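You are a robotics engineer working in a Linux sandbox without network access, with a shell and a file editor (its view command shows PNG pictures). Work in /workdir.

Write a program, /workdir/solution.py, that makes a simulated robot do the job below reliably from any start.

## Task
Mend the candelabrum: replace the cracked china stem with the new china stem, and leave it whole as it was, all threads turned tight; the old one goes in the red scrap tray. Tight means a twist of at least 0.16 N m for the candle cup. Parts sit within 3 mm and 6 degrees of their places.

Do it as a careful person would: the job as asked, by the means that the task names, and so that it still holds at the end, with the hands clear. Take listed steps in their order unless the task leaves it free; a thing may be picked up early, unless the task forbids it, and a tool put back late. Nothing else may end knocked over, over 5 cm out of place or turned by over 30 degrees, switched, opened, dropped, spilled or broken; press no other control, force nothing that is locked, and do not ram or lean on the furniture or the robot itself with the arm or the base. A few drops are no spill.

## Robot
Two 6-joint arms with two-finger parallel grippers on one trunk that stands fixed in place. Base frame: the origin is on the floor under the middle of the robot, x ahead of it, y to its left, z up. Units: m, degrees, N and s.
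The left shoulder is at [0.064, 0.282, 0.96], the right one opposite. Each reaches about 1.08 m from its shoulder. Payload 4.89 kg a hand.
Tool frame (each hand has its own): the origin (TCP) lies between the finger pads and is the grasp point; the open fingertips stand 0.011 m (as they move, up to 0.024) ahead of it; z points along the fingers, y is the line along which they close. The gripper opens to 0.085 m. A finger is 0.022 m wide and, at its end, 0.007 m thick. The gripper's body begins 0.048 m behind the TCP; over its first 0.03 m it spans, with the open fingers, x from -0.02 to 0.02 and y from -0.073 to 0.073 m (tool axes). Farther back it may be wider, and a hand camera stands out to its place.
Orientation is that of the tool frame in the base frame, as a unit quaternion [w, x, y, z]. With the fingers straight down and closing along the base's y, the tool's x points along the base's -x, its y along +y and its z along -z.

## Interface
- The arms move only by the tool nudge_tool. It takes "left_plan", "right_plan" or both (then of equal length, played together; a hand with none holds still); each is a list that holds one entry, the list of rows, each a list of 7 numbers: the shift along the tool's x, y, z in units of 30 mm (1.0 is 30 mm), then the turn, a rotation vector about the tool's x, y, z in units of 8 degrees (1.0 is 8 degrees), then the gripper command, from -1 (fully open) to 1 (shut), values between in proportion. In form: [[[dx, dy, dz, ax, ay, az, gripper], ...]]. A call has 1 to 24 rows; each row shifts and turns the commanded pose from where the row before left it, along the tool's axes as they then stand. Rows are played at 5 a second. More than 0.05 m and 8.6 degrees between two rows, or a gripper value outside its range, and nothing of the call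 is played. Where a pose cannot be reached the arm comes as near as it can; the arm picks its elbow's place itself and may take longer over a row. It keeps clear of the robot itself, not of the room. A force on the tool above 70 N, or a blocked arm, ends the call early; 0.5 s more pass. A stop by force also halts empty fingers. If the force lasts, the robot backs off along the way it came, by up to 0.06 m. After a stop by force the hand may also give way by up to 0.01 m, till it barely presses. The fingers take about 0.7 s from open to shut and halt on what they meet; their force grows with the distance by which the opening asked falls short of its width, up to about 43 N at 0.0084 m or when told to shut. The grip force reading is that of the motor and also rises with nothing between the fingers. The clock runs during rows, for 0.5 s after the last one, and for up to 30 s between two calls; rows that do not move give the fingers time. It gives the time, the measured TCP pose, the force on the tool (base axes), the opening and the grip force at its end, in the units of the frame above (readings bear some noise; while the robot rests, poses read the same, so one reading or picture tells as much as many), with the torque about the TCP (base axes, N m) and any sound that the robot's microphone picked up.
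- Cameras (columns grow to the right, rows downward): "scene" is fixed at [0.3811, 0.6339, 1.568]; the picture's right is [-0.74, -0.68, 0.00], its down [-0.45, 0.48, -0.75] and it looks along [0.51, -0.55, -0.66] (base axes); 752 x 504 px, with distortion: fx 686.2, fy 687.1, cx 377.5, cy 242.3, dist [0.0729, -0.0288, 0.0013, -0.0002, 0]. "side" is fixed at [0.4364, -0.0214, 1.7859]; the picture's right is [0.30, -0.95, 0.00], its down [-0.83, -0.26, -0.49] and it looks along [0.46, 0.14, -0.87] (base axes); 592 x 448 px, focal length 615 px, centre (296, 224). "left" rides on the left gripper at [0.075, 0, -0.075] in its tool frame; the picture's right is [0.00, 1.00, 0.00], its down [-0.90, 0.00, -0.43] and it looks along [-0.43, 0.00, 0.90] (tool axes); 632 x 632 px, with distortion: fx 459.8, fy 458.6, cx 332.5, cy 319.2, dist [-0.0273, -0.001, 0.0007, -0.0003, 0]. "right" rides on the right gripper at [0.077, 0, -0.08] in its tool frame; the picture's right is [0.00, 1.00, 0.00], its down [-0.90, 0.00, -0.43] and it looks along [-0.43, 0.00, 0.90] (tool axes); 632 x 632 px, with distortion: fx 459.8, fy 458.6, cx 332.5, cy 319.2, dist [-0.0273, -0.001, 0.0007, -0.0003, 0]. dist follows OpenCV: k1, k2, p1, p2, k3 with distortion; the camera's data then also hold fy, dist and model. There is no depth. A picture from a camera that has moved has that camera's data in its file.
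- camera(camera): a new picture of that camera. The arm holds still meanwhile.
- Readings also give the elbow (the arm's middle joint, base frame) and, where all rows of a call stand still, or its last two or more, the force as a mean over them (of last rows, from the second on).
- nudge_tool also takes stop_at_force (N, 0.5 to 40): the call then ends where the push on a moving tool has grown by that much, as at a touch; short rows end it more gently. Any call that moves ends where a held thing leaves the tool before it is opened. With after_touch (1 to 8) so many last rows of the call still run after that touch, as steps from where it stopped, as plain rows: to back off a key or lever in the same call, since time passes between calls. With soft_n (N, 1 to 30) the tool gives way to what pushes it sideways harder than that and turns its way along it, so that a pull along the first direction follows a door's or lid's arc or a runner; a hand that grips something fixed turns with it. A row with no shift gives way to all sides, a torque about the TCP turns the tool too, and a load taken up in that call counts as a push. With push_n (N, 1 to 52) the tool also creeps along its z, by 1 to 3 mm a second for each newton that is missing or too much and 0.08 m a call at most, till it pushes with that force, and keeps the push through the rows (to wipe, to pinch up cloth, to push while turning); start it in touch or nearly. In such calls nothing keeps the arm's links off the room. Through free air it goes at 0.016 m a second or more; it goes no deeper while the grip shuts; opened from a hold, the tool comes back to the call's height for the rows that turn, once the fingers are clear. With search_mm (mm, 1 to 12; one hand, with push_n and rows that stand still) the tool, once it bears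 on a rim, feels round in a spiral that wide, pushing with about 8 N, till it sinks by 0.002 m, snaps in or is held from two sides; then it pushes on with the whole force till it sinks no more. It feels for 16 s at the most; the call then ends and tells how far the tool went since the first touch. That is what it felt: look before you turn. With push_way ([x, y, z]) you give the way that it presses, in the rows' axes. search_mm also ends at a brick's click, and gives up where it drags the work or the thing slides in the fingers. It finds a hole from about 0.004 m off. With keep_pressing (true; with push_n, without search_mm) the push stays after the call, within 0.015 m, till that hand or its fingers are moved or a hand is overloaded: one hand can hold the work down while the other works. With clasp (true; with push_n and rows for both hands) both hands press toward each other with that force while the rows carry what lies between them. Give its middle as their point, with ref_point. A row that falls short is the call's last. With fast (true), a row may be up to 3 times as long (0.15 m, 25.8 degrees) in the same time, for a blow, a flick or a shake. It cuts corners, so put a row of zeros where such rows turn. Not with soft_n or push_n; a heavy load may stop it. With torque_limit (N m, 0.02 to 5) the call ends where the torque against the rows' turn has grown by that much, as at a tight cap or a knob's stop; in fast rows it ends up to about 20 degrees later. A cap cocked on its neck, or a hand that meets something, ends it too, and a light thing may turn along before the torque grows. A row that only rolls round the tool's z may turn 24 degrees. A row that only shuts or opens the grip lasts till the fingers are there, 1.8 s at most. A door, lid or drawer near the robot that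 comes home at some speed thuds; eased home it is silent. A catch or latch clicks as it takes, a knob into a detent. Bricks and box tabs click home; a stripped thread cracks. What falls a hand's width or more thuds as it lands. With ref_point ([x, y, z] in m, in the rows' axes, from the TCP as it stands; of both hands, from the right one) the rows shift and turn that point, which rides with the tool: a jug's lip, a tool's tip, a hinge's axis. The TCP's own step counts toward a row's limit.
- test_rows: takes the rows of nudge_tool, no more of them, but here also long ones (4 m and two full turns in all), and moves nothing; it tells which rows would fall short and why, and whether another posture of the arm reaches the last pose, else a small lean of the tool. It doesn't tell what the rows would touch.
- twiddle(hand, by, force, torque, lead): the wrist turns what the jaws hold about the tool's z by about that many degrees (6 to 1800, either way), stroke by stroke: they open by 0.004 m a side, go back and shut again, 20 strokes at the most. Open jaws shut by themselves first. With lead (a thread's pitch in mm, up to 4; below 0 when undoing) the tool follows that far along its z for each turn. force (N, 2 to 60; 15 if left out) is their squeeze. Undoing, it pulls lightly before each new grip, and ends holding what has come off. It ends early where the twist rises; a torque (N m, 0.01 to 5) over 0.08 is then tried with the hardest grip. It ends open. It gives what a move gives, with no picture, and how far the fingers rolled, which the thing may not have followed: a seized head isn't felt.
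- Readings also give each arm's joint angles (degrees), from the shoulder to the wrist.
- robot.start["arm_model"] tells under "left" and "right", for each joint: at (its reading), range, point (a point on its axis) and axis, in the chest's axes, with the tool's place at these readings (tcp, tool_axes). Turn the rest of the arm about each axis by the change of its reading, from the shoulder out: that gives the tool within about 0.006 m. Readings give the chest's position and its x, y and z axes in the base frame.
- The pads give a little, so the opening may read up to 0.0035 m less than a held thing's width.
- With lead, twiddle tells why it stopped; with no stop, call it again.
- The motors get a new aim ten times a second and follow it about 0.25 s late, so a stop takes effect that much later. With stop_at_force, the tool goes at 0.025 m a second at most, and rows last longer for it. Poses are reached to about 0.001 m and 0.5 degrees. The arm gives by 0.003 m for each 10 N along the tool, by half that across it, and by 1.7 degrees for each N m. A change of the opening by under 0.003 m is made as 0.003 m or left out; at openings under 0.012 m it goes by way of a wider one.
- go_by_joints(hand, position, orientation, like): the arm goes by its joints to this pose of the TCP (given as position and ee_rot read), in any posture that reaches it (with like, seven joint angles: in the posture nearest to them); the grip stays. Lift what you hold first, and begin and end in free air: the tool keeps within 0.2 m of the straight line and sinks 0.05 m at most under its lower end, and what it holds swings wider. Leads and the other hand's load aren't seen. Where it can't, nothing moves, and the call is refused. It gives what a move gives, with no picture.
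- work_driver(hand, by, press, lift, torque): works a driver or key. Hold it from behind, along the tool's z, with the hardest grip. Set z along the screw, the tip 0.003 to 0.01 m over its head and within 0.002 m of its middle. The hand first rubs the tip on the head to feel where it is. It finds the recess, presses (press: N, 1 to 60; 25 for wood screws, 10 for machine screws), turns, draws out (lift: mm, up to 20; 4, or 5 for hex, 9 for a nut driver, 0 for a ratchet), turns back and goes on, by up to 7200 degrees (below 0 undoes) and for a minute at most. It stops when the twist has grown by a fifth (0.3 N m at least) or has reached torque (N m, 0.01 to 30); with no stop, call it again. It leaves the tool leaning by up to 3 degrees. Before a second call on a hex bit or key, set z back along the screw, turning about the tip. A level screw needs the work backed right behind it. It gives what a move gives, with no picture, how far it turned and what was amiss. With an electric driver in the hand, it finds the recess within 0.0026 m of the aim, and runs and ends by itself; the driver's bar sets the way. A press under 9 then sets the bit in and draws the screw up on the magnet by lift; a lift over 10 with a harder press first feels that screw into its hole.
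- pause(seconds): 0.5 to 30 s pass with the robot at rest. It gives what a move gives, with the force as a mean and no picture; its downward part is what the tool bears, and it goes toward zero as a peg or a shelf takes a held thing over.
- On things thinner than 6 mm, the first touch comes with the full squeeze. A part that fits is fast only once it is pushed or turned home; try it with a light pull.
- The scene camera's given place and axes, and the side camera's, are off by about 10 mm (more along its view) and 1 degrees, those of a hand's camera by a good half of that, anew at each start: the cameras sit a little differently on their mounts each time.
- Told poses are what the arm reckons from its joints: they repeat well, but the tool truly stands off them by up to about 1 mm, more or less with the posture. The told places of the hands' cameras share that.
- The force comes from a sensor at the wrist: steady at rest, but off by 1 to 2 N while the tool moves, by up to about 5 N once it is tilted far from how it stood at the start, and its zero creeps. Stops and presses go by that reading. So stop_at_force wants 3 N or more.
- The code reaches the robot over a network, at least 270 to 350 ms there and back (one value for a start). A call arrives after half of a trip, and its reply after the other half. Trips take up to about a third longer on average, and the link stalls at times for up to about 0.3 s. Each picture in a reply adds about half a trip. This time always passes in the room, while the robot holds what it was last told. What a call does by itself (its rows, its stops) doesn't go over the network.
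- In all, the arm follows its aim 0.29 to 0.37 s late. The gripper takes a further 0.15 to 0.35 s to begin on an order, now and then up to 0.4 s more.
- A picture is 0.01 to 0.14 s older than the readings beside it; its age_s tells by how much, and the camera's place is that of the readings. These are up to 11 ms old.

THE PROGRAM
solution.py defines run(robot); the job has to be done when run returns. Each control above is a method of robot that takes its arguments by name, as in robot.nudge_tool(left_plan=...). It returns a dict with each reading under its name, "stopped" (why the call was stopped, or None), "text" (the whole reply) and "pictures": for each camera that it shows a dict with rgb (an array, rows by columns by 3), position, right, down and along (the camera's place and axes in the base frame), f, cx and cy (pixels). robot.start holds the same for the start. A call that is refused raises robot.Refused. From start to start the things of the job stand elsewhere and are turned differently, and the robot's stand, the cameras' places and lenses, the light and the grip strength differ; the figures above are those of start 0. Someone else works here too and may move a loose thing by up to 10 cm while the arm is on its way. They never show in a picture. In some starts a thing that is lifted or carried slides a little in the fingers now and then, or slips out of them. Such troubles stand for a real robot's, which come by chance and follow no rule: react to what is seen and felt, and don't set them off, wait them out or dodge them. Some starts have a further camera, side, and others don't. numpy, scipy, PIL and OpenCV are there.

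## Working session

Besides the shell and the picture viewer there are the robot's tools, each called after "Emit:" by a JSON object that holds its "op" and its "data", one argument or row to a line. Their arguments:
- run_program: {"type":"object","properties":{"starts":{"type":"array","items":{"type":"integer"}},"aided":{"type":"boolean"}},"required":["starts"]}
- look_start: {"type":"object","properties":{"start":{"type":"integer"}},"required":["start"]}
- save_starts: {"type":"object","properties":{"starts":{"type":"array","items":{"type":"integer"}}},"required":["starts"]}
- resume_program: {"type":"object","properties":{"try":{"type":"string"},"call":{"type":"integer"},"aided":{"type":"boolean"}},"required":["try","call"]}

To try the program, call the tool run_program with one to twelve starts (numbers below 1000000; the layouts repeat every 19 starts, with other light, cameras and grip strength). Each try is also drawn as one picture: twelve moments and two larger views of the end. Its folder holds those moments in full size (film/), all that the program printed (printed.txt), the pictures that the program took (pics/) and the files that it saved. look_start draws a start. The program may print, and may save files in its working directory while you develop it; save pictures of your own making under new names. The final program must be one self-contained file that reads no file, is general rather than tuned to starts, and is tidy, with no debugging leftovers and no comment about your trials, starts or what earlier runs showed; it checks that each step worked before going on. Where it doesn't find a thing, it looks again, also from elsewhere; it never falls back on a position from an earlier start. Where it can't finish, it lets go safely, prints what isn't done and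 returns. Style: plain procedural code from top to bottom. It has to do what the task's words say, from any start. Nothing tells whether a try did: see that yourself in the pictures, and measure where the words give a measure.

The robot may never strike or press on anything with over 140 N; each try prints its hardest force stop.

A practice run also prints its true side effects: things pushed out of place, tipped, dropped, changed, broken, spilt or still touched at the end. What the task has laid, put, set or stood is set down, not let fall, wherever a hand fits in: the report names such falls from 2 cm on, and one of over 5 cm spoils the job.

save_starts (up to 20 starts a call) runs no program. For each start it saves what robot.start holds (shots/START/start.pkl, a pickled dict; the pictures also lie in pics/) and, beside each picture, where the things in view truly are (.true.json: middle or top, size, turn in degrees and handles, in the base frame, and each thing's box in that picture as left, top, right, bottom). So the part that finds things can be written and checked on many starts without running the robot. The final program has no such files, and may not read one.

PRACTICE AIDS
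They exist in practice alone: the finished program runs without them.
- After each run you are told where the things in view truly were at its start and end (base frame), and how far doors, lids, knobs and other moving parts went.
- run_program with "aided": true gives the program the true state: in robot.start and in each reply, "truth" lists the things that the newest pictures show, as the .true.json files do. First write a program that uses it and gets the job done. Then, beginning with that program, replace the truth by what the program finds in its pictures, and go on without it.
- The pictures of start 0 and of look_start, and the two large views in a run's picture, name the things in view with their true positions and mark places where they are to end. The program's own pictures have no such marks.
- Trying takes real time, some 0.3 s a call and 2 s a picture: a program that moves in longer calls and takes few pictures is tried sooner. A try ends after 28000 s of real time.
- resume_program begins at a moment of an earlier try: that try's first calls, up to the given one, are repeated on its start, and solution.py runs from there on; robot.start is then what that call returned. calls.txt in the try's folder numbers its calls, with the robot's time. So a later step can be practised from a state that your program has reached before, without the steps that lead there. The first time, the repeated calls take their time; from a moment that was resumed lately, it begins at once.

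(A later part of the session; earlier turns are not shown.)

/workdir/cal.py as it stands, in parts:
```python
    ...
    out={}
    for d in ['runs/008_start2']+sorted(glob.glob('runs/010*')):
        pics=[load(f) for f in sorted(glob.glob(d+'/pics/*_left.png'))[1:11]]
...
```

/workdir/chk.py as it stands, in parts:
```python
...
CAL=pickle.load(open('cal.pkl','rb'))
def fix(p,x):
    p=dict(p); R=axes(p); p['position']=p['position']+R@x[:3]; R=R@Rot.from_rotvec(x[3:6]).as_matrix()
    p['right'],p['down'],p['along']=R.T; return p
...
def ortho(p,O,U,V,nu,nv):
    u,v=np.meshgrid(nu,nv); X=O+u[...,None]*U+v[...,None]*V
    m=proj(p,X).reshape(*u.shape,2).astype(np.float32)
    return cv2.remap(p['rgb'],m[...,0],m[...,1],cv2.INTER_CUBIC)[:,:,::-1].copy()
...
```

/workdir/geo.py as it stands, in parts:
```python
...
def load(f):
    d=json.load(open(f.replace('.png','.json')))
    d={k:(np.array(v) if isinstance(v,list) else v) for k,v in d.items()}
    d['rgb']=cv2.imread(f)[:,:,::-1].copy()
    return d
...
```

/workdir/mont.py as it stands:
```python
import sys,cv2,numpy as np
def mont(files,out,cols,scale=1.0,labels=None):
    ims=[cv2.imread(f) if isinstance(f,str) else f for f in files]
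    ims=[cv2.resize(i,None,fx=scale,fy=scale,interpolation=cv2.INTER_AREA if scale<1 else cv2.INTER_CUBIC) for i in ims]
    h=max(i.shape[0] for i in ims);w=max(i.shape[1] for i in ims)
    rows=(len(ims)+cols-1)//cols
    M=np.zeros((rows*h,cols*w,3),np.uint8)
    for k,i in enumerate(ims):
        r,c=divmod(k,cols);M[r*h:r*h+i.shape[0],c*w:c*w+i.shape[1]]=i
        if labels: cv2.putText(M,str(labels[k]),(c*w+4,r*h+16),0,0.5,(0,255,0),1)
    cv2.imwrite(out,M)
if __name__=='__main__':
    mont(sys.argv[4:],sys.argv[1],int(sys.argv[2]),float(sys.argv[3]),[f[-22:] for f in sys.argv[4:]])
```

```bash
cd /workdir; cat > prof.py <<'E'
from chk import *
x=CAL['runs/008_start2'][1]
def side(f,c,z0,z1,r,s,gain=1.2):
    p=fix(load(f),x)
    im=ortho(p,np.array([c[0],c[1],0]),np.array([0,-1.,0]),np.array([0,0,1.]),np.arange(-r,r,s),np.arange(z1,z0,-s))
    im=np.clip(im*gain,0,255).astype(np.uint8)
    for y in np.arange(-0.06,0.061,0.005):
        k=int(round((y+r)/s))
        if 0<=k<im.shape[1]: im[::6,k]=(0,255,0); cv2.putText(im,str(round(y*1e3)),(k-8,12),0,0.35,(0,255,255))
    for z in np.arange(0,0.22,0.005):
        k=int(round((z1-0.769-z)/s))
        if 0<=k<im.shape[0]: im[k,::6]=(0,255,0); cv2.putText(im,str(round(z*1e3)),(0,k),0,0.4,(0,255,255))
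    print(f,p['position']); return im
P='runs/003_start2/pics/'
mont([side(P+'006_left.png',[0.762,0.204],0.875,0.985,0.03,0.0001),side(P+'008_left.png',[0.762,0.204],0.85,0.96,0.03,0.0001),side('runs/007_start2/pics/184_left.png',[0.762,0.2047],0.785,0.895,0.035,0.0001,1.6)],'v/a.png',3)
E
python3 prof.py
```

```text
runs/003_start2/pics/006_left.png [0.59727484 0.20560573 0.95581118]
runs/003_start2/pics/008_left.png [0.58126491 0.20509925 0.90550412]
runs/007_start2/pics/184_left.png [0.64769488 0.20671363 0.890742  ]
```

View /workdir/v/a.png

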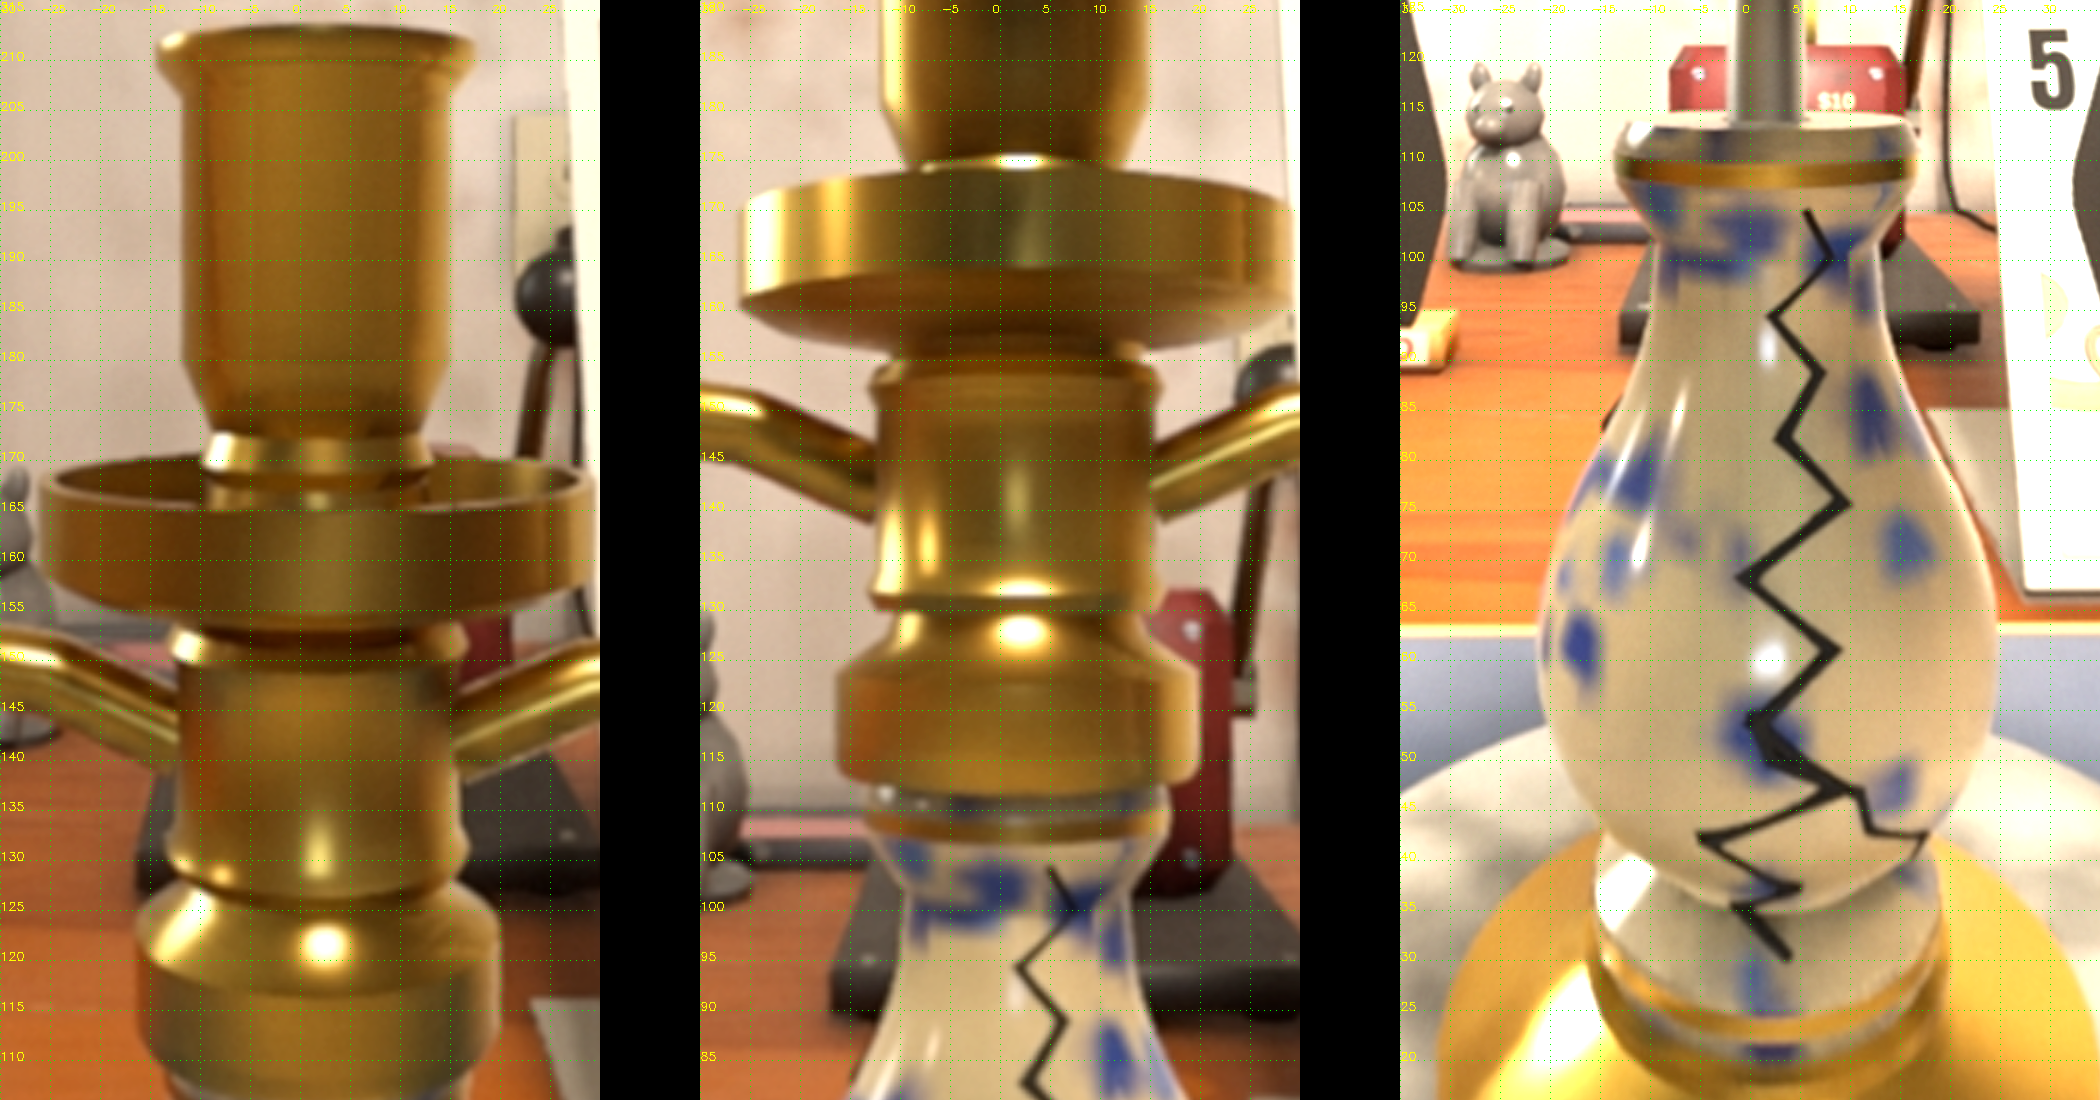

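```bash
cd /workdir; ls; cat lib0.py; cat aided2.py
```

```text
aided1.py
aided2.py
cal.pkl
cal.py
chk.py
crop.py
ex.py
geo.py
lib0.py
mont.py
pics
prof.py
runs
shots
solution.py
start0
summ.py
v
import numpy as np, cv2
from scipy.spatial.transform import Rotation as Rot

def quat_R(q):
    return Rot.from_quat([q[1], q[2], q[3], q[0]]).as_matrix()
def R_quat(R):
    x, y, z, w = Rot.from_matrix(R).as_quat()
    return [float(w), float(x), float(y), float(z)]
DOWN = np.diag([-1.0, 1.0, -1.0])
def Rz(a): return Rot.from_euler('z', a, degrees=True).as_matrix()
def Ry(a): return Rot.from_euler('y', a, degrees=True).as_matrix()
def Rx(a): return Rot.from_euler('x', a, degrees=True).as_matrix()
def ori(yaw=0, pitch=0):
    return Rz(yaw) @ Ry(-pitch) @ DOWN
S = {}
LOG = open('log.txt', 'w')
def log(*a):
    print(*a, file=LOG, flush=True)
def init(robot):
    S['robot'] = robot; S['r'] = robot.start; S['grip'] = {'left': -1.0, 'right': -1.0}
def note(r):
    S['r'] = r; return r
def pose(h):
    r = S['r']; return np.array(r[h + '_position']), quat_R(r[h + '_ee_rot'])
def rows_to(p0, R0, p1, R1, g, step=0.04, turn=8.0, nmin=1):
    rv = Rot.from_matrix(R0.T @ R1).as_rotvec()
    n = int(max(nmin, np.ceil(np.linalg.norm(p1 - p0) / step), np.ceil(np.degrees(np.linalg.norm(rv)) / turn)))
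    rows = []; R = R0
    for i in range(n):
        d = R.T @ (p1 - p0) / n
        rows.append([*(d / 0.03), *(np.degrees(rv) / n / 8), g])
        R = R @ Rot.from_rotvec(rv / n).as_matrix()
    return [[float(v) for v in r] for r in rows]
def play(h, rows, **kw):
    for i in range(0, len(rows), 24):
        r = note(S['robot'].nudge_tool(**{h + '_plan': [rows[i:i + 24]]}, **kw))
        if r['stopped']: break
    return r
def G(w): return float(np.clip(1 - 2 * w / 0.085, -1, 1))
def rd(r,h='left'): return f"F{r.get(h+'_mean force', r[h+'_force'])} M{r[h+'_torque']} w {r[h+'_width']} {r[h+'_finger_force']} t{r['time']} {extra(r)}"
def move(h, p=None, R=None, w=None, step=0.04, nmin=1, rest=0, **kw):
    p0, R0 = pose(h)
    p = p0 if p is None else np.array(p, float); R = R0 if R is None else R
    if w is not None: S['grip'][h] = G(w)
    r = play(h, rows_to(p0, R0, p, R, S['grip'][h], step, nmin=nmin)+[[0]*6+[S['grip'][h]]]*rest, **kw)
    p1, R1 = pose(h)
    log('move', np.round(p, 4), 'err', np.round((p1 - p) * 1e3, 1), round(float(np.degrees(Rot.from_matrix(R.T @ R1).magnitude())), 2), rd(r,h))
    return r
def truth(r=None):
    r = r or S['r']
    t = r['truth']
    if isinstance(t, dict): t = t.get('things', t)
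    return {x['name']: x for x in t}
def cam(h):
    r = S['robot'].camera(camera=h); S['c'] = r; return r['pictures'][h]
def look_at(h, target, dist, yaw, pitch, off=(0, 0)):
    R = ori(yaw, pitch)
    c = np.array(target) - dist * R @ np.array([-0.43, 0, 0.903])
    return c - R @ np.array([0.075, 0, -0.075]), R
def grip(h, w, n=1, **kw):
    S['grip'][h] = G(w)
    r = play(h, [[0, 0, 0, 0, 0, 0, G(w)]] * n, **kw)
    log('grip', w, r[h+'_position'], rd(r,h))
    return r
SKIP = ('left_', 'right_', 'chest', 'time', 'left joints', 'right joints')
def extra(r):
    return ' | '.join(l for l in r['text'].split('\n') if not l.startswith(SKIP))
def show(*names, r=None):
    T = truth(r)
    for n in T:
        if any(k in n for k in names): log('   T', n, T[n].get('centre'), T[n].get('yaw'), T[n].get('tilt'), T[n].get('foot_top_z'))
def roll(h, a, step=22.5, **kw):
    n=int(np.ceil(abs(a)/step))
    r=play(h, [[0,0,0,0,0,a/n/8,S['grip'][h]]]*n, **kw)
    log('roll', a, r[h+'_position'], r[h+'_ee_rot'], rd(r,h))
    return r
def tip(w):
    return 0.024 - (0.05689 - np.sqrt(0.05715**2 - (w/2 - 0.0055)**2))*0.013/0.01333
import json
h='left'; F=0.769
def at(xy,z): return np.array([xy[0],xy[1],z])
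KN={}; REC=[]
class Lost(Exception): pass
def see(tag=''):
    p=cam(h); T=truth(S['c'])
    for n,t in T.items():
        if n in KN and 'centre' in t and 'centre' in KN[n] and n!=S.get('held') and n!=S.get('was') and np.linalg.norm(np.subtract(t['centre'],KN[n]['centre']))>0.006: log('!!! MOVED',tag,n,KN[n]['centre'],KN[n]['yaw'],t['centre'],t['yaw'],S['r']['time'])
        if n=='red scrap tray' and n in KN:
            a,b=[np.array(x.get('top',x.get('centre'))[:2]) for x in (t,KN[n])]
            if np.linalg.norm(a-b)>0.006: log('!!! MOVED',tag,n,b,a,S['r']['time'])
    KN.update(T); S['was']=S.get('held')
    REC.append(dict(tag=tag,held=S.get('held'),pos=list(p['position']),truth=T,read={k:v for k,v in S['r'].items() if k.startswith('left')})); json.dump(REC,open('rec.json','w'))
def inhand(n,tag):
    T=truth(); p,R=pose(h)
    if S['r']['left_width']<0.02:
        log('!!! LOST',tag,n,T.get(n)); see('lost'); move(h,[p[0]-0.05,p[1],1.05],ori(0),0.085,rest=3); see('lost'); log('!!! LOST',KN[n]); raise Lost
    if n not in T: log('   H',tag,n,'unseen'); return S['o']
    c=np.array(T[n]['centre']); o=c-p
    if tag=='gripped': S['o0']=R.T@o
    S['bad']=np.linalg.norm(R.T@o-S['o0'])>0.003 or T[n]['tilt']>2
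    log('!!! SLID' if S['bad'] else '   H',tag,n,np.round((R.T@o-S['o0'])*1e3,1),T[n]['yaw'],T[n]['tilt'],'w',S['r']['left_width'],'t',S['r']['time']); S['o']=o; return o
def lower(z, R, xy=None, fine=0.005, f=4):
    p,R0=pose(h); xy=p[:2] if xy is None else xy
    if p[2]>z+fine: move(h,at(xy,z+fine),R,step=0.02,rest=1)
    return move(h,at(xy,z-0.005),R,step=0.001,stop_at_force=f)
P={'candle cup':(0.032,0.012,0.043),'drip pan':(0.052,0.0015,0.014),'brass arm piece':(0.029,0.0015,0.056),'brass collar':(0.036,0.0015,0.016)}
SEAT={'candle cup':0.937,'drip pan':0.923,'brass arm piece':0.899,'brass collar':0.883}
def zt(n): return P[n][1]+tip(P[n][0])
def drop(n): return pose(h)[0][2]-KN[n]['centre'][2]+(P[n][2]/2 if n in P else 0.04)
def pick(n,z0,R,zup):
    for k in range(3):
        xy=np.array(KN[n]['centre'][:2])
        move(h,at(xy,max(z0+zt(n)+0.06,pose(h)[0][2])),R,P[n][0]+0.02)
        if z0<0.8: move(h,at(xy,z0+zt(n)+0.07),R)
        see('above '+n)
        if np.hypot(*(KN[n]['centre'][:2]-xy))<0.003: break
    xy=np.array(KN[n]['centre'][:2])
    move(h,at(xy,z0+zt(n)),R,step=0.02,rest=1); grip(h,0); S['held']=n; see('gripped'); inhand(n,'gripped')
    move(h,at(xy,zup),R,step=0.01 if z0>0.8 else 0.03); inhand(n,'lifted')
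def put(n,xy,R,zup):
    move(h,at(xy,zup),R); inhand(n,'carried')
    move(h,at(xy,F+zt(n)+0.04),R,step=0.03); see('low'); o=inhand(n,'low')
    lower(F+drop(n),R,xy); inhand(n,'down'); grip(h,P[n][0]+0.02); S['held']=None; move(h,at(xy,zup),R); see('put '+n); show(n)
def mount(n,R,R0):
    for k in range(3):
        home=np.array(KN[n]['centre'][:2]); zup=1.005 if 'cup' in n else 0.99
        pick(n,F,R0,zup)
        c=np.array(KN['marble foot']['centre'][:2])
        if not S['bad']:
            move(h,at(c,zup),R,rest=1); see('carried'); o=inhand(n,'carried')
        if not S['bad']: break
        see('slid'); put(n,home,R0,zup+0.01)
    c=np.array(KN['marble foot']['centre'][:2]); xy=c-o[:2]; d=drop(n)
    move(h,at(xy,0.949+d+0.003),R,rest=1)
    move(h,at(xy,0.949+d-0.008),R,step=0.001,stop_at_force=4); inhand(n,'entered'); log('   entered at',pose(h)[0][2]-d,S['r']['stopped'] is not None)
    if 'cup' in n: return xy
    lower(SEAT[n]+d,R,xy); inhand(n,'down'); grip(h,P[n][0]+0.02); S['held']=None; move(h,at(xy,1.0),R,step=0.03); see('mounted'); show(n,'foot')
def stemgrip(base,yaw):
    R=ori(yaw,40); return np.array(base)+[0,0,0.073]-R[:,2]*0.002,R
def az(xy): return np.degrees(np.arctan2(xy[1]-0.42,xy[0]-0.06))
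def run(robot):
    try: job(robot)
    except Lost: pass
def job(robot):
    init(robot); KN.update(truth())
    move('right',[0.40,-0.42,1.2],ori(0))
    for y in (0.45,0.2,-0.05):
        move(h,[0.62,y,1.2],ori(0,0),rest=1); see('survey')
    for yaw,pitch,d in ((-50,0,0.34),(0,30,0.3),(50,0,0.34)):
        c=np.array(KN['marble foot']['centre'][:2])
        p,R=look_at(h,at(c,0.88),d,yaw,pitch); move(h,p,R,rest=1); see('calib')
    b=np.array(KN['blue felt board']['centre'][:2]); c=np.array(KN['marble foot']['centre'][:2])
    show('foot','board','new','tray')
    psi=(KN['brass arm piece']['yaw']+90)%180-90
    move(h, at(c,1.01), ori(0,0), 0.048,rest=1); see('over cup'); c=np.array(KN['marble foot']['centre'][:2])
    z=0.974; n='candle cup'
    roll(h,135)
    for i in range(9):
        move(h, at(c,z), ori(-135,0), step=0.02)
        g=G(0.045); up=[0,0,-0.001/0.03,0,0,0,1]
        play(h,[[0]*6+[1],up]+[[0,0,0,0,0,-22.5/8,1]]*12+([[0]*6+[g]] if i<8 else []))
        if i<8: S['grip'][h]=g; roll(h,270)
        z+=0.00094
    S['grip'][h]=1; S['held']=n; inhand(n,'gripped')
    move(h,at(c,1.005),ori(135),step=0.004); see('lifted'); inhand('candle cup','lifted'); show('foot','arm')
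    spots={'candle cup':b+[-0.085,0.385],'drip pan':b+[-0.085,0.295],'brass collar':b+[-0.085,0.22],'brass arm piece':b+[0.01,0.32]}
    put('candle cup',spots['candle cup'],ori(0),1.005)
    R=ori(psi); pick('drip pan',0.923,R,0.995); put('drip pan',spots['drip pan'],ori(0),0.995)
    RA=ori(90*np.sign(psi))
    pick('brass arm piece',0.899,R,0.995); put('brass arm piece',spots['brass arm piece'],RA,0.995)
    pick('brass collar',0.883,ori(0),0.995); put('brass collar',spots['brass collar'],ori(0),0.995)
    n='cracked china stem'; c=np.array(KN['marble foot']['centre'][:2])
    g,R=stemgrip(at(c,0.803),az(c))
    move(h,g-R[:,2]*0.13,R,0.055,rest=1); see('above '+n); move(h,g,R,step=0.02,rest=1); grip(h,0); S['held']=n; see('gripped'); inhand(n,'gripped')
    move(h,g+[0,0,0.16],R,step=0.01); see('lifted'); inhand(n,'lifted')
    t=KN['red scrap tray']; t=np.array(t.get('top',t.get('centre'))[:2])
    g,R=stemgrip(at(t,0.773),az(t))
    move(h,g+[-0.05,0.03,0.17],R,step=0.025); see('carried'); inhand(n,'carried')
    t=KN['red scrap tray']; t=np.array(t.get('top',t.get('centre'))[:2]); g,R=stemgrip(at(t,0.773),az(t))
    move(h,g+[0,0,0.04],R,step=0.025); see('low'); inhand(n,'low')
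    lower(0.773+drop(n),R,g[:2]); inhand(n,'down'); grip(h,0.055); S['held']=None; move(h,g-R[:,2]*0.06,R,step=0.02); move(h,g-R[:,2]*0.12+[0,0,0.08],R); see('put '+n); show(n)
    n='new china stem'
    for j in range(3):
        for k in range(3):
            s=np.array(KN[n]['centre'][:2]); yaw=az(s)
            if abs((Rz(-yaw)@at(c-s,0))[1])<0.10 and (Rz(-yaw)@at(c-s,0))[0]<0: yaw+=45*np.sign((Rz(-yaw)@at(c-s,0))[1])
            g,R=stemgrip(at(s,F),yaw)
            move(h,g-R[:,2]*0.1+[0,0,0.1],R,0.055); move(h,g-R[:,2]*0.07,R); see('above '+n)
            if np.hypot(*(KN[n]['centre'][:2]-s))<0.003: break
        move(h,g,R,step=0.02,rest=1); grip(h,0); S['held']=n; see('gripped'); inhand(n,'gripped')
        move(h,g+[0,0,0.2],R,step=0.025); inhand(n,'lifted')
        g1,R1=stemgrip(at(c,0.949),az(c))
        move(h,g1+[0,0,0.02],R1,step=0.025,rest=1); see('carried'); o=inhand(n,'carried'); c=np.array(KN['marble foot']['centre'][:2]); xy=c-o[:2]; d=drop(n)
        if not S['bad']: break
        move(h,g+[0,0,0.2],R,step=0.025); lower(F+d,R,g[:2],fine=0.012); grip(h,0.055); S['held']=None; move(h,g-R[:,2]*0.07,R); see('put '+n)
    R=R1
    move(h,at(xy,0.949+d+0.003),R,rest=1)
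    move(h,at(xy,0.949+d-0.008),R,step=0.001,stop_at_force=4); inhand(n,'entered'); log('   entered at',pose(h)[0][2]-d,S['r']['stopped'] is not None)
    lower(0.803+d,R,xy); inhand(n,'down'); grip(h,0.055); S['held']=None; move(h,pose(h)[0]-R[:,2]*0.13,R); see('mounted'); show(n,'foot')
    move(h,pose(h)[0]+[0,0,0.03],ori(0))
    mount('brass collar',ori(0),ori(0))
    mount('brass arm piece',ori(psi),RA)
    mount('drip pan',ori(psi),ori(0))
    xy=mount('candle cup',ori(135),ori(0))
    z=pose(h)[0][2]
    for i in range(12):
        if i: move(h,at(xy,z),ori(135))
        S['grip'][h]=1
        play(h,[[0]*6+[1],[0,0,0.001/0.03,0,0,0,1]])
        r=roll(h,270,step=22.5 if i<7 else 11.25,torque_limit=0.12); show('cup')
        if r['stopped']: break
        grip(h,0.045); roll(h,-270); z-=0.00094
    show('cup','foot','arm')
    for k in range(10):
        r=play(h,[[0,0,0,0,0,4/8,1],[0]*6+[1],[0]*6+[1]]); T=truth(); log('   Q',r['left_torque'][2],r['left_joint angles'][6],[T[n]['yaw'] for n in ('candle cup','drip pan','brass arm piece','marble foot') if n in T])
        if r['left_torque'][2]>0.3: break
    grip(h,0.06); S['held']=None; move(h,at(xy,1.01),pose(h)[1]); move(h,at(xy-[0.1,0],1.08),ori(0)); see('end'); show('cup','foot','arm')
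```

```bash
cd /workdir; cat geo.py; cat cal.py; cat chk.py; cat mont.py; cat crop.py; cat summ.py; ls runs; ls runs/011_start0 runs/011_start0/pics | head -120
```

```text
import json,cv2,numpy as np
def load(f):
    d=json.load(open(f.replace('.png','.json')))
    d={k:(np.array(v) if isinstance(v,list) else v) for k,v in d.items()}
    d['rgb']=cv2.imread(f)[:,:,::-1].copy()
    return d
def KD(p): return np.array([[p['f'],0,p['cx']],[0,p.get('fy',p['f']),p['cy']],[0,0,1.]]),np.array(p.get('dist',np.zeros(5)),float)
def ray(p,uv):
    K,D=KD(p); n=cv2.undistortPoints(np.array(uv,float).reshape(-1,1,2),K,D).reshape(-1,2)
    return n[:,:1]*p['right']+n[:,1:]*p['down']+p['along']
def onz(p,uv,z):
    d=ray(p,uv); return p['position']+d*((z-p['position'][2])/d[:,2:])
import glob,sys,time,pickle
from geo import *
from scipy.spatial.transform import Rotation as Rot
from scipy.optimize import least_squares
from scipy.sparse import coo_matrix
from scipy.sparse.csgraph import connected_components
def axes(p):
    U,_,V=np.linalg.svd(np.stack([p['right'],p['down'],p['along']],1)); return U@V
def features(p):
    g=cv2.cvtColor(p['rgb'],cv2.COLOR_RGB2GRAY)
    m=np.full(g.shape,255,np.uint8); m[385:,:190]=0; m[385:,-190:]=0
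    g=cv2.createCLAHE(2.0,(6,6)).apply(g)
    k,d=cv2.SIFT_create(2000,contrastThreshold=0.02).detectAndCompute(g,m)
    d=np.sqrt(d/d.sum(1,keepdims=True))
    K,D=KD(p); n=cv2.undistortPoints(np.array([a.pt for a in k]).reshape(-1,1,2),K,D).reshape(-1,2)
    return np.c_[n,np.ones(len(n))],d.astype(np.float32)
def calibrate(pics,verbose=True):
    Fs=[features(p) for p in pics]; Rs=np.array([axes(p) for p in pics]); Cs=np.array([p['position'] for p in pics])
    off=np.cumsum([0]+[len(f[0]) for f in Fs]); N=np.concatenate([f[0] for f in Fs]); V=np.repeat(np.arange(len(pics)),np.diff(off))
    pairs=[]
    for i in range(len(pics)):
        for j in range(i):
            sim=Fs[i][1]@Fs[j][1].T
            b=Cs[i]-Cs[j]
            if np.linalg.norm(b)<0.02: continue
            n=np.cross(b,Fs[i][0]@Rs[i].T); n/=np.linalg.norm(n,axis=1,keepdims=True)
            sim[np.abs(n@(Fs[j][0]@Rs[j].T).T)>0.06]=0
            a=np.arange(len(sim)); best=sim.argmax(1); s1=sim[a,best]; back=sim.argmax(0); sim[a,best]=0
            ok=(back[best]==a)&(1-s1<0.55*(1-sim.max(1)))&(s1>0.9)
            pairs.append(np.c_[a[ok]+off[i],best[ok]+off[j]])
    pairs=np.concatenate(pairs)
    def cams(x): return Cs+Rs@x[:3],Rs@Rot.from_rotvec(x[3:6]).as_matrix()
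    def epi(x):
        C,R=cams(x); d=np.einsum('nij,nj->ni',R[V[pairs.ravel()]],N[pairs.ravel()]).reshape(-1,2,3); b=C[V[pairs[:,0]]]-C[V[pairs[:,1]]]
        n0=np.cross(b,d[:,0]); n1=np.cross(b,d[:,1])
        return 460*(n0*d[:,1]).sum(1)/np.sqrt((n0**2).sum(1)+(n1**2).sum(1))
    x=np.zeros(6)
    for sc in (4,1.0): x=least_squares(epi,x,loss='cauchy',f_scale=sc,x_scale=0.01).x
    e=epi(x); n0=len(pairs); pairs=pairs[np.abs(e)<1.5]; xe=x.copy()
    _,lab=connected_components(coo_matrix((np.ones(len(pairs)),pairs.T),(len(N),len(N))),directed=False)
    obs=np.unique(pairs)
    def resid(x,obs,per=False):
        _,t=np.unique(lab[obs],return_inverse=True)
        C,R=cams(x)
        if per:
            y=x[6:].reshape(-1,6); C=C+y[:,:3]; R=Rot.from_rotvec(y[:,3:]).as_matrix()@R
        C=C[V[obs]]; R=R[V[obs]]
        A=np.stack([R[:,:,0]-N[obs,:1]*R[:,:,2],R[:,:,1]-N[obs,1:2]*R[:,:,2]],1)
        w=np.ones(len(obs))
        for it in range(2):
            Q=np.einsum('nki,nkj->nij',A,A)*w[:,None,None]; H=np.zeros((t.max()+1,3,3)); g=np.zeros((t.max()+1,3))
            np.add.at(H,t,Q); np.add.at(g,t,np.einsum('nij,nj->ni',Q,C))
            X=np.linalg.solve(H+1e-9*np.eye(3),g[...,None])[...,0]; z=((X[t]-C)*R[:,:,2]).sum(1); w=1/np.maximum(z,0.05)**2
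        r=460*np.einsum('nki,ni->nk',A,X[t]-C)/np.maximum(z,0.05)[:,None]
        return r,X,t,z
    r,X,t,z=resid(x,obs); bad=np.unique(t[(np.linalg.norm(r,axis=1)>2.5)|(z<0.1)]); obs=obs[~np.isin(t,bad)]
    x1=least_squares(lambda x:resid(x,obs)[0].ravel(),x,loss='cauchy',f_scale=0.5,x_scale=0.01).x
    r1=resid(x1,obs)[0]
    sg=np.tile([0.0003]*3+[0.0008]*3,len(pics))
    def f(x):
        r=resid(x,obs,True)[0].ravel()/0.3
        return np.r_[np.sign(r)*np.sqrt(np.log1p(r*r)),x[6:]/sg]
    s=least_squares(f,np.r_[x1,np.zeros(6*len(pics))],x_scale=0.001,max_nfev=15); x2=s.x
    r2,X,t,z=resid(x2,obs,True)
    if verbose:
        fm=lambda x:str(np.round(np.r_[x[:3]*1e3,np.degrees(x[3:6])],2))
        print(' pairs',n0,len(pairs),'obs',len(obs),'med',np.round([np.median(np.abs(r1)),np.median(np.abs(r2))],3),'per-view',np.round(x2[6:].reshape(-1,6).std(0)*[1e3,1e3,1e3,57,57,57],2))
        print('  epi',fm(xe),'ba',fm(x1),'ba+',fm(x2),'sd',fm(np.sqrt(np.diag(np.linalg.inv(s.jac.T@s.jac)))))
    return xe,x1,x2[:6],X
if __name__=='__main__':
    np.set_printoptions(suppress=True,linewidth=200)
    out={}
    for d in ['runs/008_start2']+sorted(glob.glob('runs/010*')):
        pics=[load(f) for f in sorted(glob.glob(d+'/pics/*_left.png'))[1:11]]
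        t=time.time(); print(d); out[d]=calibrate(pics); X=out[d][3]; zz=X[:,2]
        print('  table z',np.median(zz[np.abs(zz-0.76)<0.004]),np.median(zz[np.abs(zz)<0.05]),'t',round(time.time()-t,1))
    pickle.dump(out,open('cal.pkl','wb'))
from cal import *
from mont import mont
import json
np.set_printoptions(suppress=True,linewidth=200)
CAL=pickle.load(open('cal.pkl','rb'))
def fix(p,x):
    p=dict(p); R=axes(p); p['position']=p['position']+R@x[:3]; R=R@Rot.from_rotvec(x[3:6]).as_matrix()
    p['right'],p['down'],p['along']=R.T; return p
def proj(p,X):
    K,D=KD(p); Xc=(np.asarray(X,float).reshape(-1,3)-p['position'])@axes(p)
    return cv2.projectPoints(Xc,np.zeros(3),np.zeros(3),K,D)[0].reshape(-1,2)
def ortho(p,O,U,V,nu,nv):
    u,v=np.meshgrid(nu,nv); X=O+u[...,None]*U+v[...,None]*V
    m=proj(p,X).reshape(*u.shape,2).astype(np.float32)
    return cv2.remap(p['rgb'],m[...,0],m[...,1],cv2.INTER_CUBIC)[:,:,::-1].copy()
if __name__=='__main__':
  ims=[]
  for d in sorted(glob.glob('runs/010*')):
    L=json.load(open(d+'/last.json')); q=L['left_ee_rot']; R=Rot.from_quat(q[1:]+q[:1]).as_matrix(); t=np.array(L['left_position'])
    f=sorted(glob.glob(d+'/pics/*_left.png'))[-2:]
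    p0=load(f[1]); M=axes(p0).T@R; m=axes(p0).T@(t-p0['position'])
    print(d,np.round(R.T@(p0['position']-t),4),np.round(R.T@axes(p0),3).T.ravel(),L['left_width'])
    for ff in f:
        p0=load(ff); p=fix(p0,CAL[d][1]); Rt=axes(p0)@M; tt=p0['position']+axes(p0)@m
        s=0.0002
        im=ortho(p,tt+Rt[:,0]*0.011,Rt[:,1],Rt[:,2],np.arange(-0.04,0.04,s),np.arange(0.035,-0.03,-s))
        im=np.clip(im*1.6,0,255).astype(np.uint8)
        for y in np.arange(-0.04,0.04,0.01): im[:,int(round((y+0.04)/s))][::4]=(0,255,0)
        for z in np.arange(-0.02,0.035,0.01): im[int(round((0.035-z)/s))][::4]=(0,255,0)
        ims.append(im)
  mont(ims,'v/a.png',4)
import sys,cv2,numpy as np
def mont(files,out,cols,scale=1.0,labels=None):
    ims=[cv2.imread(f) if isinstance(f,str) else f for f in files]
    ims=[cv2.resize(i,None,fx=scale,fy=scale,interpolation=cv2.INTER_AREA if scale<1 else cv2.INTER_CUBIC) for i in ims]
    h=max(i.shape[0] for i in ims);w=max(i.shape[1] for i in ims)
    rows=(len(ims)+cols-1)//cols
    M=np.zeros((rows*h,cols*w,3),np.uint8)
    for k,i in enumerate(ims):
        r,c=divmod(k,cols);M[r*h:r*h+i.shape[0],c*w:c*w+i.shape[1]]=i
        if labels: cv2.putText(M,str(labels[k]),(c*w+4,r*h+16),0,0.5,(0,255,0),1)
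    cv2.imwrite(out,M)
if __name__=='__main__':
    mont(sys.argv[4:],sys.argv[1],int(sys.argv[2]),float(sys.argv[3]),[f[-22:] for f in sys.argv[4:]])
import sys,cv2,numpy as np
from mont import mont
def crop(f,x0,y0,x1,y1,s,rot=False):
    im=cv2.imread(f)[y0:y1,x0:x1]
    im=cv2.resize(im,None,fx=s,fy=s,interpolation=cv2.INTER_CUBIC)
    return im[::-1,::-1].copy() if rot else im
import json,glob,pickle,sys
import numpy as np
for s in sorted(int(x.split('/')[1]) for x in glob.glob('shots/*')):
    d=pickle.load(open(f'shots/{s}/start.pkl','rb'))
    th={}
    for f in glob.glob(f'shots/{s}/pics/*.true.json'):
        for t in json.load(open(f))['things']:
            th[t['name']]=t
    print('== start',s,list(d['pictures']),d['left_position'],d['right_position'],d['chest position'])
    for n,t in sorted(th.items()):
        print('   ',n,t.get('centre',t.get('top')),t['size'],t['yaw'],t.get('foot_top_z'))
002_start2
003_start2
004_start2
005_start2
006_start2
007_start2
008_start2
009_start2
010_start0
010_start1
010_start12
010_start17
010_start5
010_start6
011_start0
011_start1
011_start12
011_start17
011_start3
011_start4
011_start5
011_start6
012_start6
runs/011_start0:
calls.txt
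film
film.png
log.txt
pics
printed.txt
rec.json
solution.py

runs/011_start0/pics:
000_left.json
000_left.png
000_right.json
000_right.png
000_scene.json
000_scene.png
000_side.json
000_side.png
004_left.json
004_left.png
006_left.json
006_left.png
009_left.json
009_left.png
011_left.json
011_left.png
014_left.json
014_left.png
016_left.json
016_left.png
019_left.json
019_left.png
057_left.json
057_left.png
061_left.json
061_left.png
067_left.json
067_left.png
070_left.json
070_left.png
073_left.json
073_left.png
078_left.json
078_left.png
084_left.json
084_left.png
086_left.json
086_left.png
090_left.json
090_left.png
095_left.json
095_left.png
100_left.json
100_left.png
103_left.json
103_left.png
106_left.json
106_left.png
111_left.json
111_left.png
117_left.json
117_left.png
119_left.json
119_left.png
122_left.json
122_left.png
125_left.json
125_left.png
127_left.json
127_left.png
129_left.json
129_left.png
136_left.json
136_left.png
139_left.json
139_left.png
143_left.json
143_left.png
146_left.json
146_left.png
154_left.json
154_left.png
159_left.json
159_left.png
162_left.json
162_left.png
165_left.json
165_left.png
173_left.json
173_left.png
176_left.json
176_left.png
180_left.json
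180_left.png
183_left.json
183_left.png
191_left.json
191_left.png
194_left.json
194_left.png
197_left.json
197_left.png
201_left.json
201_left.png
208_left.json
208_left.png
212_left.json
212_left.png
215_left.json
215_left.png
218_left.json
218_left.png
274_left.json
274_left.png
```

```bash
cd /workdir; python3 - <<'E'
import glob,json
from mont import mont
d='runs/011_start0'
fs=sorted(glob.glob(d+'/pics/*_left.png'))[1:]
R=json.load(open(d+'/rec.json'))
print(len(fs),len(R))
mont(fs,'v/a.png',8,0.38,[f"{i} {r['tag'][:22]}" for i,r in enumerate(R)])
print(json.dumps(R[3])[:3000])
E
cat runs/011_start0/pics/004_left.json
```

```text
48 48
{"tag": "calib", "held": null, "pos": [0.7638, 0.3791, 1.187], "truth": {"marble foot": {"name": "marble foot", "centre": [0.857, 0.267, 0.859], "size": [0.122, 0.122, 0.18], "yaw": -122.0, "tilt": 0, "foot_top_z": [0.769, 0.949]}, "new china stem": {"name": "new china stem", "centre": [0.844, 0.109, 0.809], "size": [0.043, 0.043, 0.08], "yaw": -76.0, "tilt": 0, "foot_top_z": [0.769, 0.849]}, "brass collar": {"name": "brass collar", "centre": [0.857, 0.267, 0.891], "size": [0.036, 0.036, 0.016], "yaw": -122.0, "tilt": 0, "foot_top_z": [0.883, 0.899]}, "brass arm piece": {"name": "brass arm piece", "centre": [0.857, 0.267, 0.927], "size": [0.236, 0.048, 0.058], "yaw": -122.0, "tilt": 0, "foot_top_z": [0.898, 0.956]}, "drip pan": {"name": "drip pan", "centre": [0.857, 0.267, 0.93], "size": [0.055, 0.052, 0.014], "yaw": -122.0, "tilt": 0, "foot_top_z": [0.923, 0.937]}, "candle cup": {"name": "candle cup", "centre": [0.857, 0.267, 0.958], "size": [0.032, 0.032, 0.043], "yaw": -122.0, "tilt": 0, "foot_top_z": [0.937, 0.98]}, "cracked china stem": {"name": "cracked china stem", "centre": [0.857, 0.267, 0.843], "size": [0.043, 0.043, 0.08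], "yaw": -122.0, "tilt": 0, "foot_top_z": [0.803, 0.883]}, "red scrap tray": {"name": "red scrap tray", "top": [0.885, -0.074, 0.773], "size": [0.112, 0.136], "yaw": 142.0}, "blue felt board": {"name": "blue felt board", "centre": [0.875, 0.15, 0.773], "size": [0.84, 0.26, 0.027], "yaw": -90.0, "tilt": 0, "foot_top_z": [0.76, 0.787]}}, "read": {"left_position": [0.8114, 0.3221, 1.1126], "left_ee_rot": [0.002, 0.424, 0.906, -0.001], "left_force": [-0.8, 0.4, 0.4], "left_torque": [-0.08, -0.11, 0.01], "left_width": 0.0851, "left_finger_force": 0.1, "left_joint angles": [-2.8, 37.2, 0.0, 44.5, 81.9, 89.8, -53.0], "left_elbow": [0.317, 0.426, 1.298], "left joints allow a turn about the tool's z of": [120.0, -220.0]}}
{"position": [0.5458, 0.4497, 1.2743], "right": [-0.0013, 1.0, 0.0002], "down": [0.903, 0.0011, 0.4295], "along": [0.4295, 0.0008, -0.903], "f": 459.8, "cx": 332.5, "cy": 319.2, "fy": 458.6, "dist": [-0.0273, -0.001, 0.0007, -0.0003, 0], "model": "radial", "age_s": 0.032}
```

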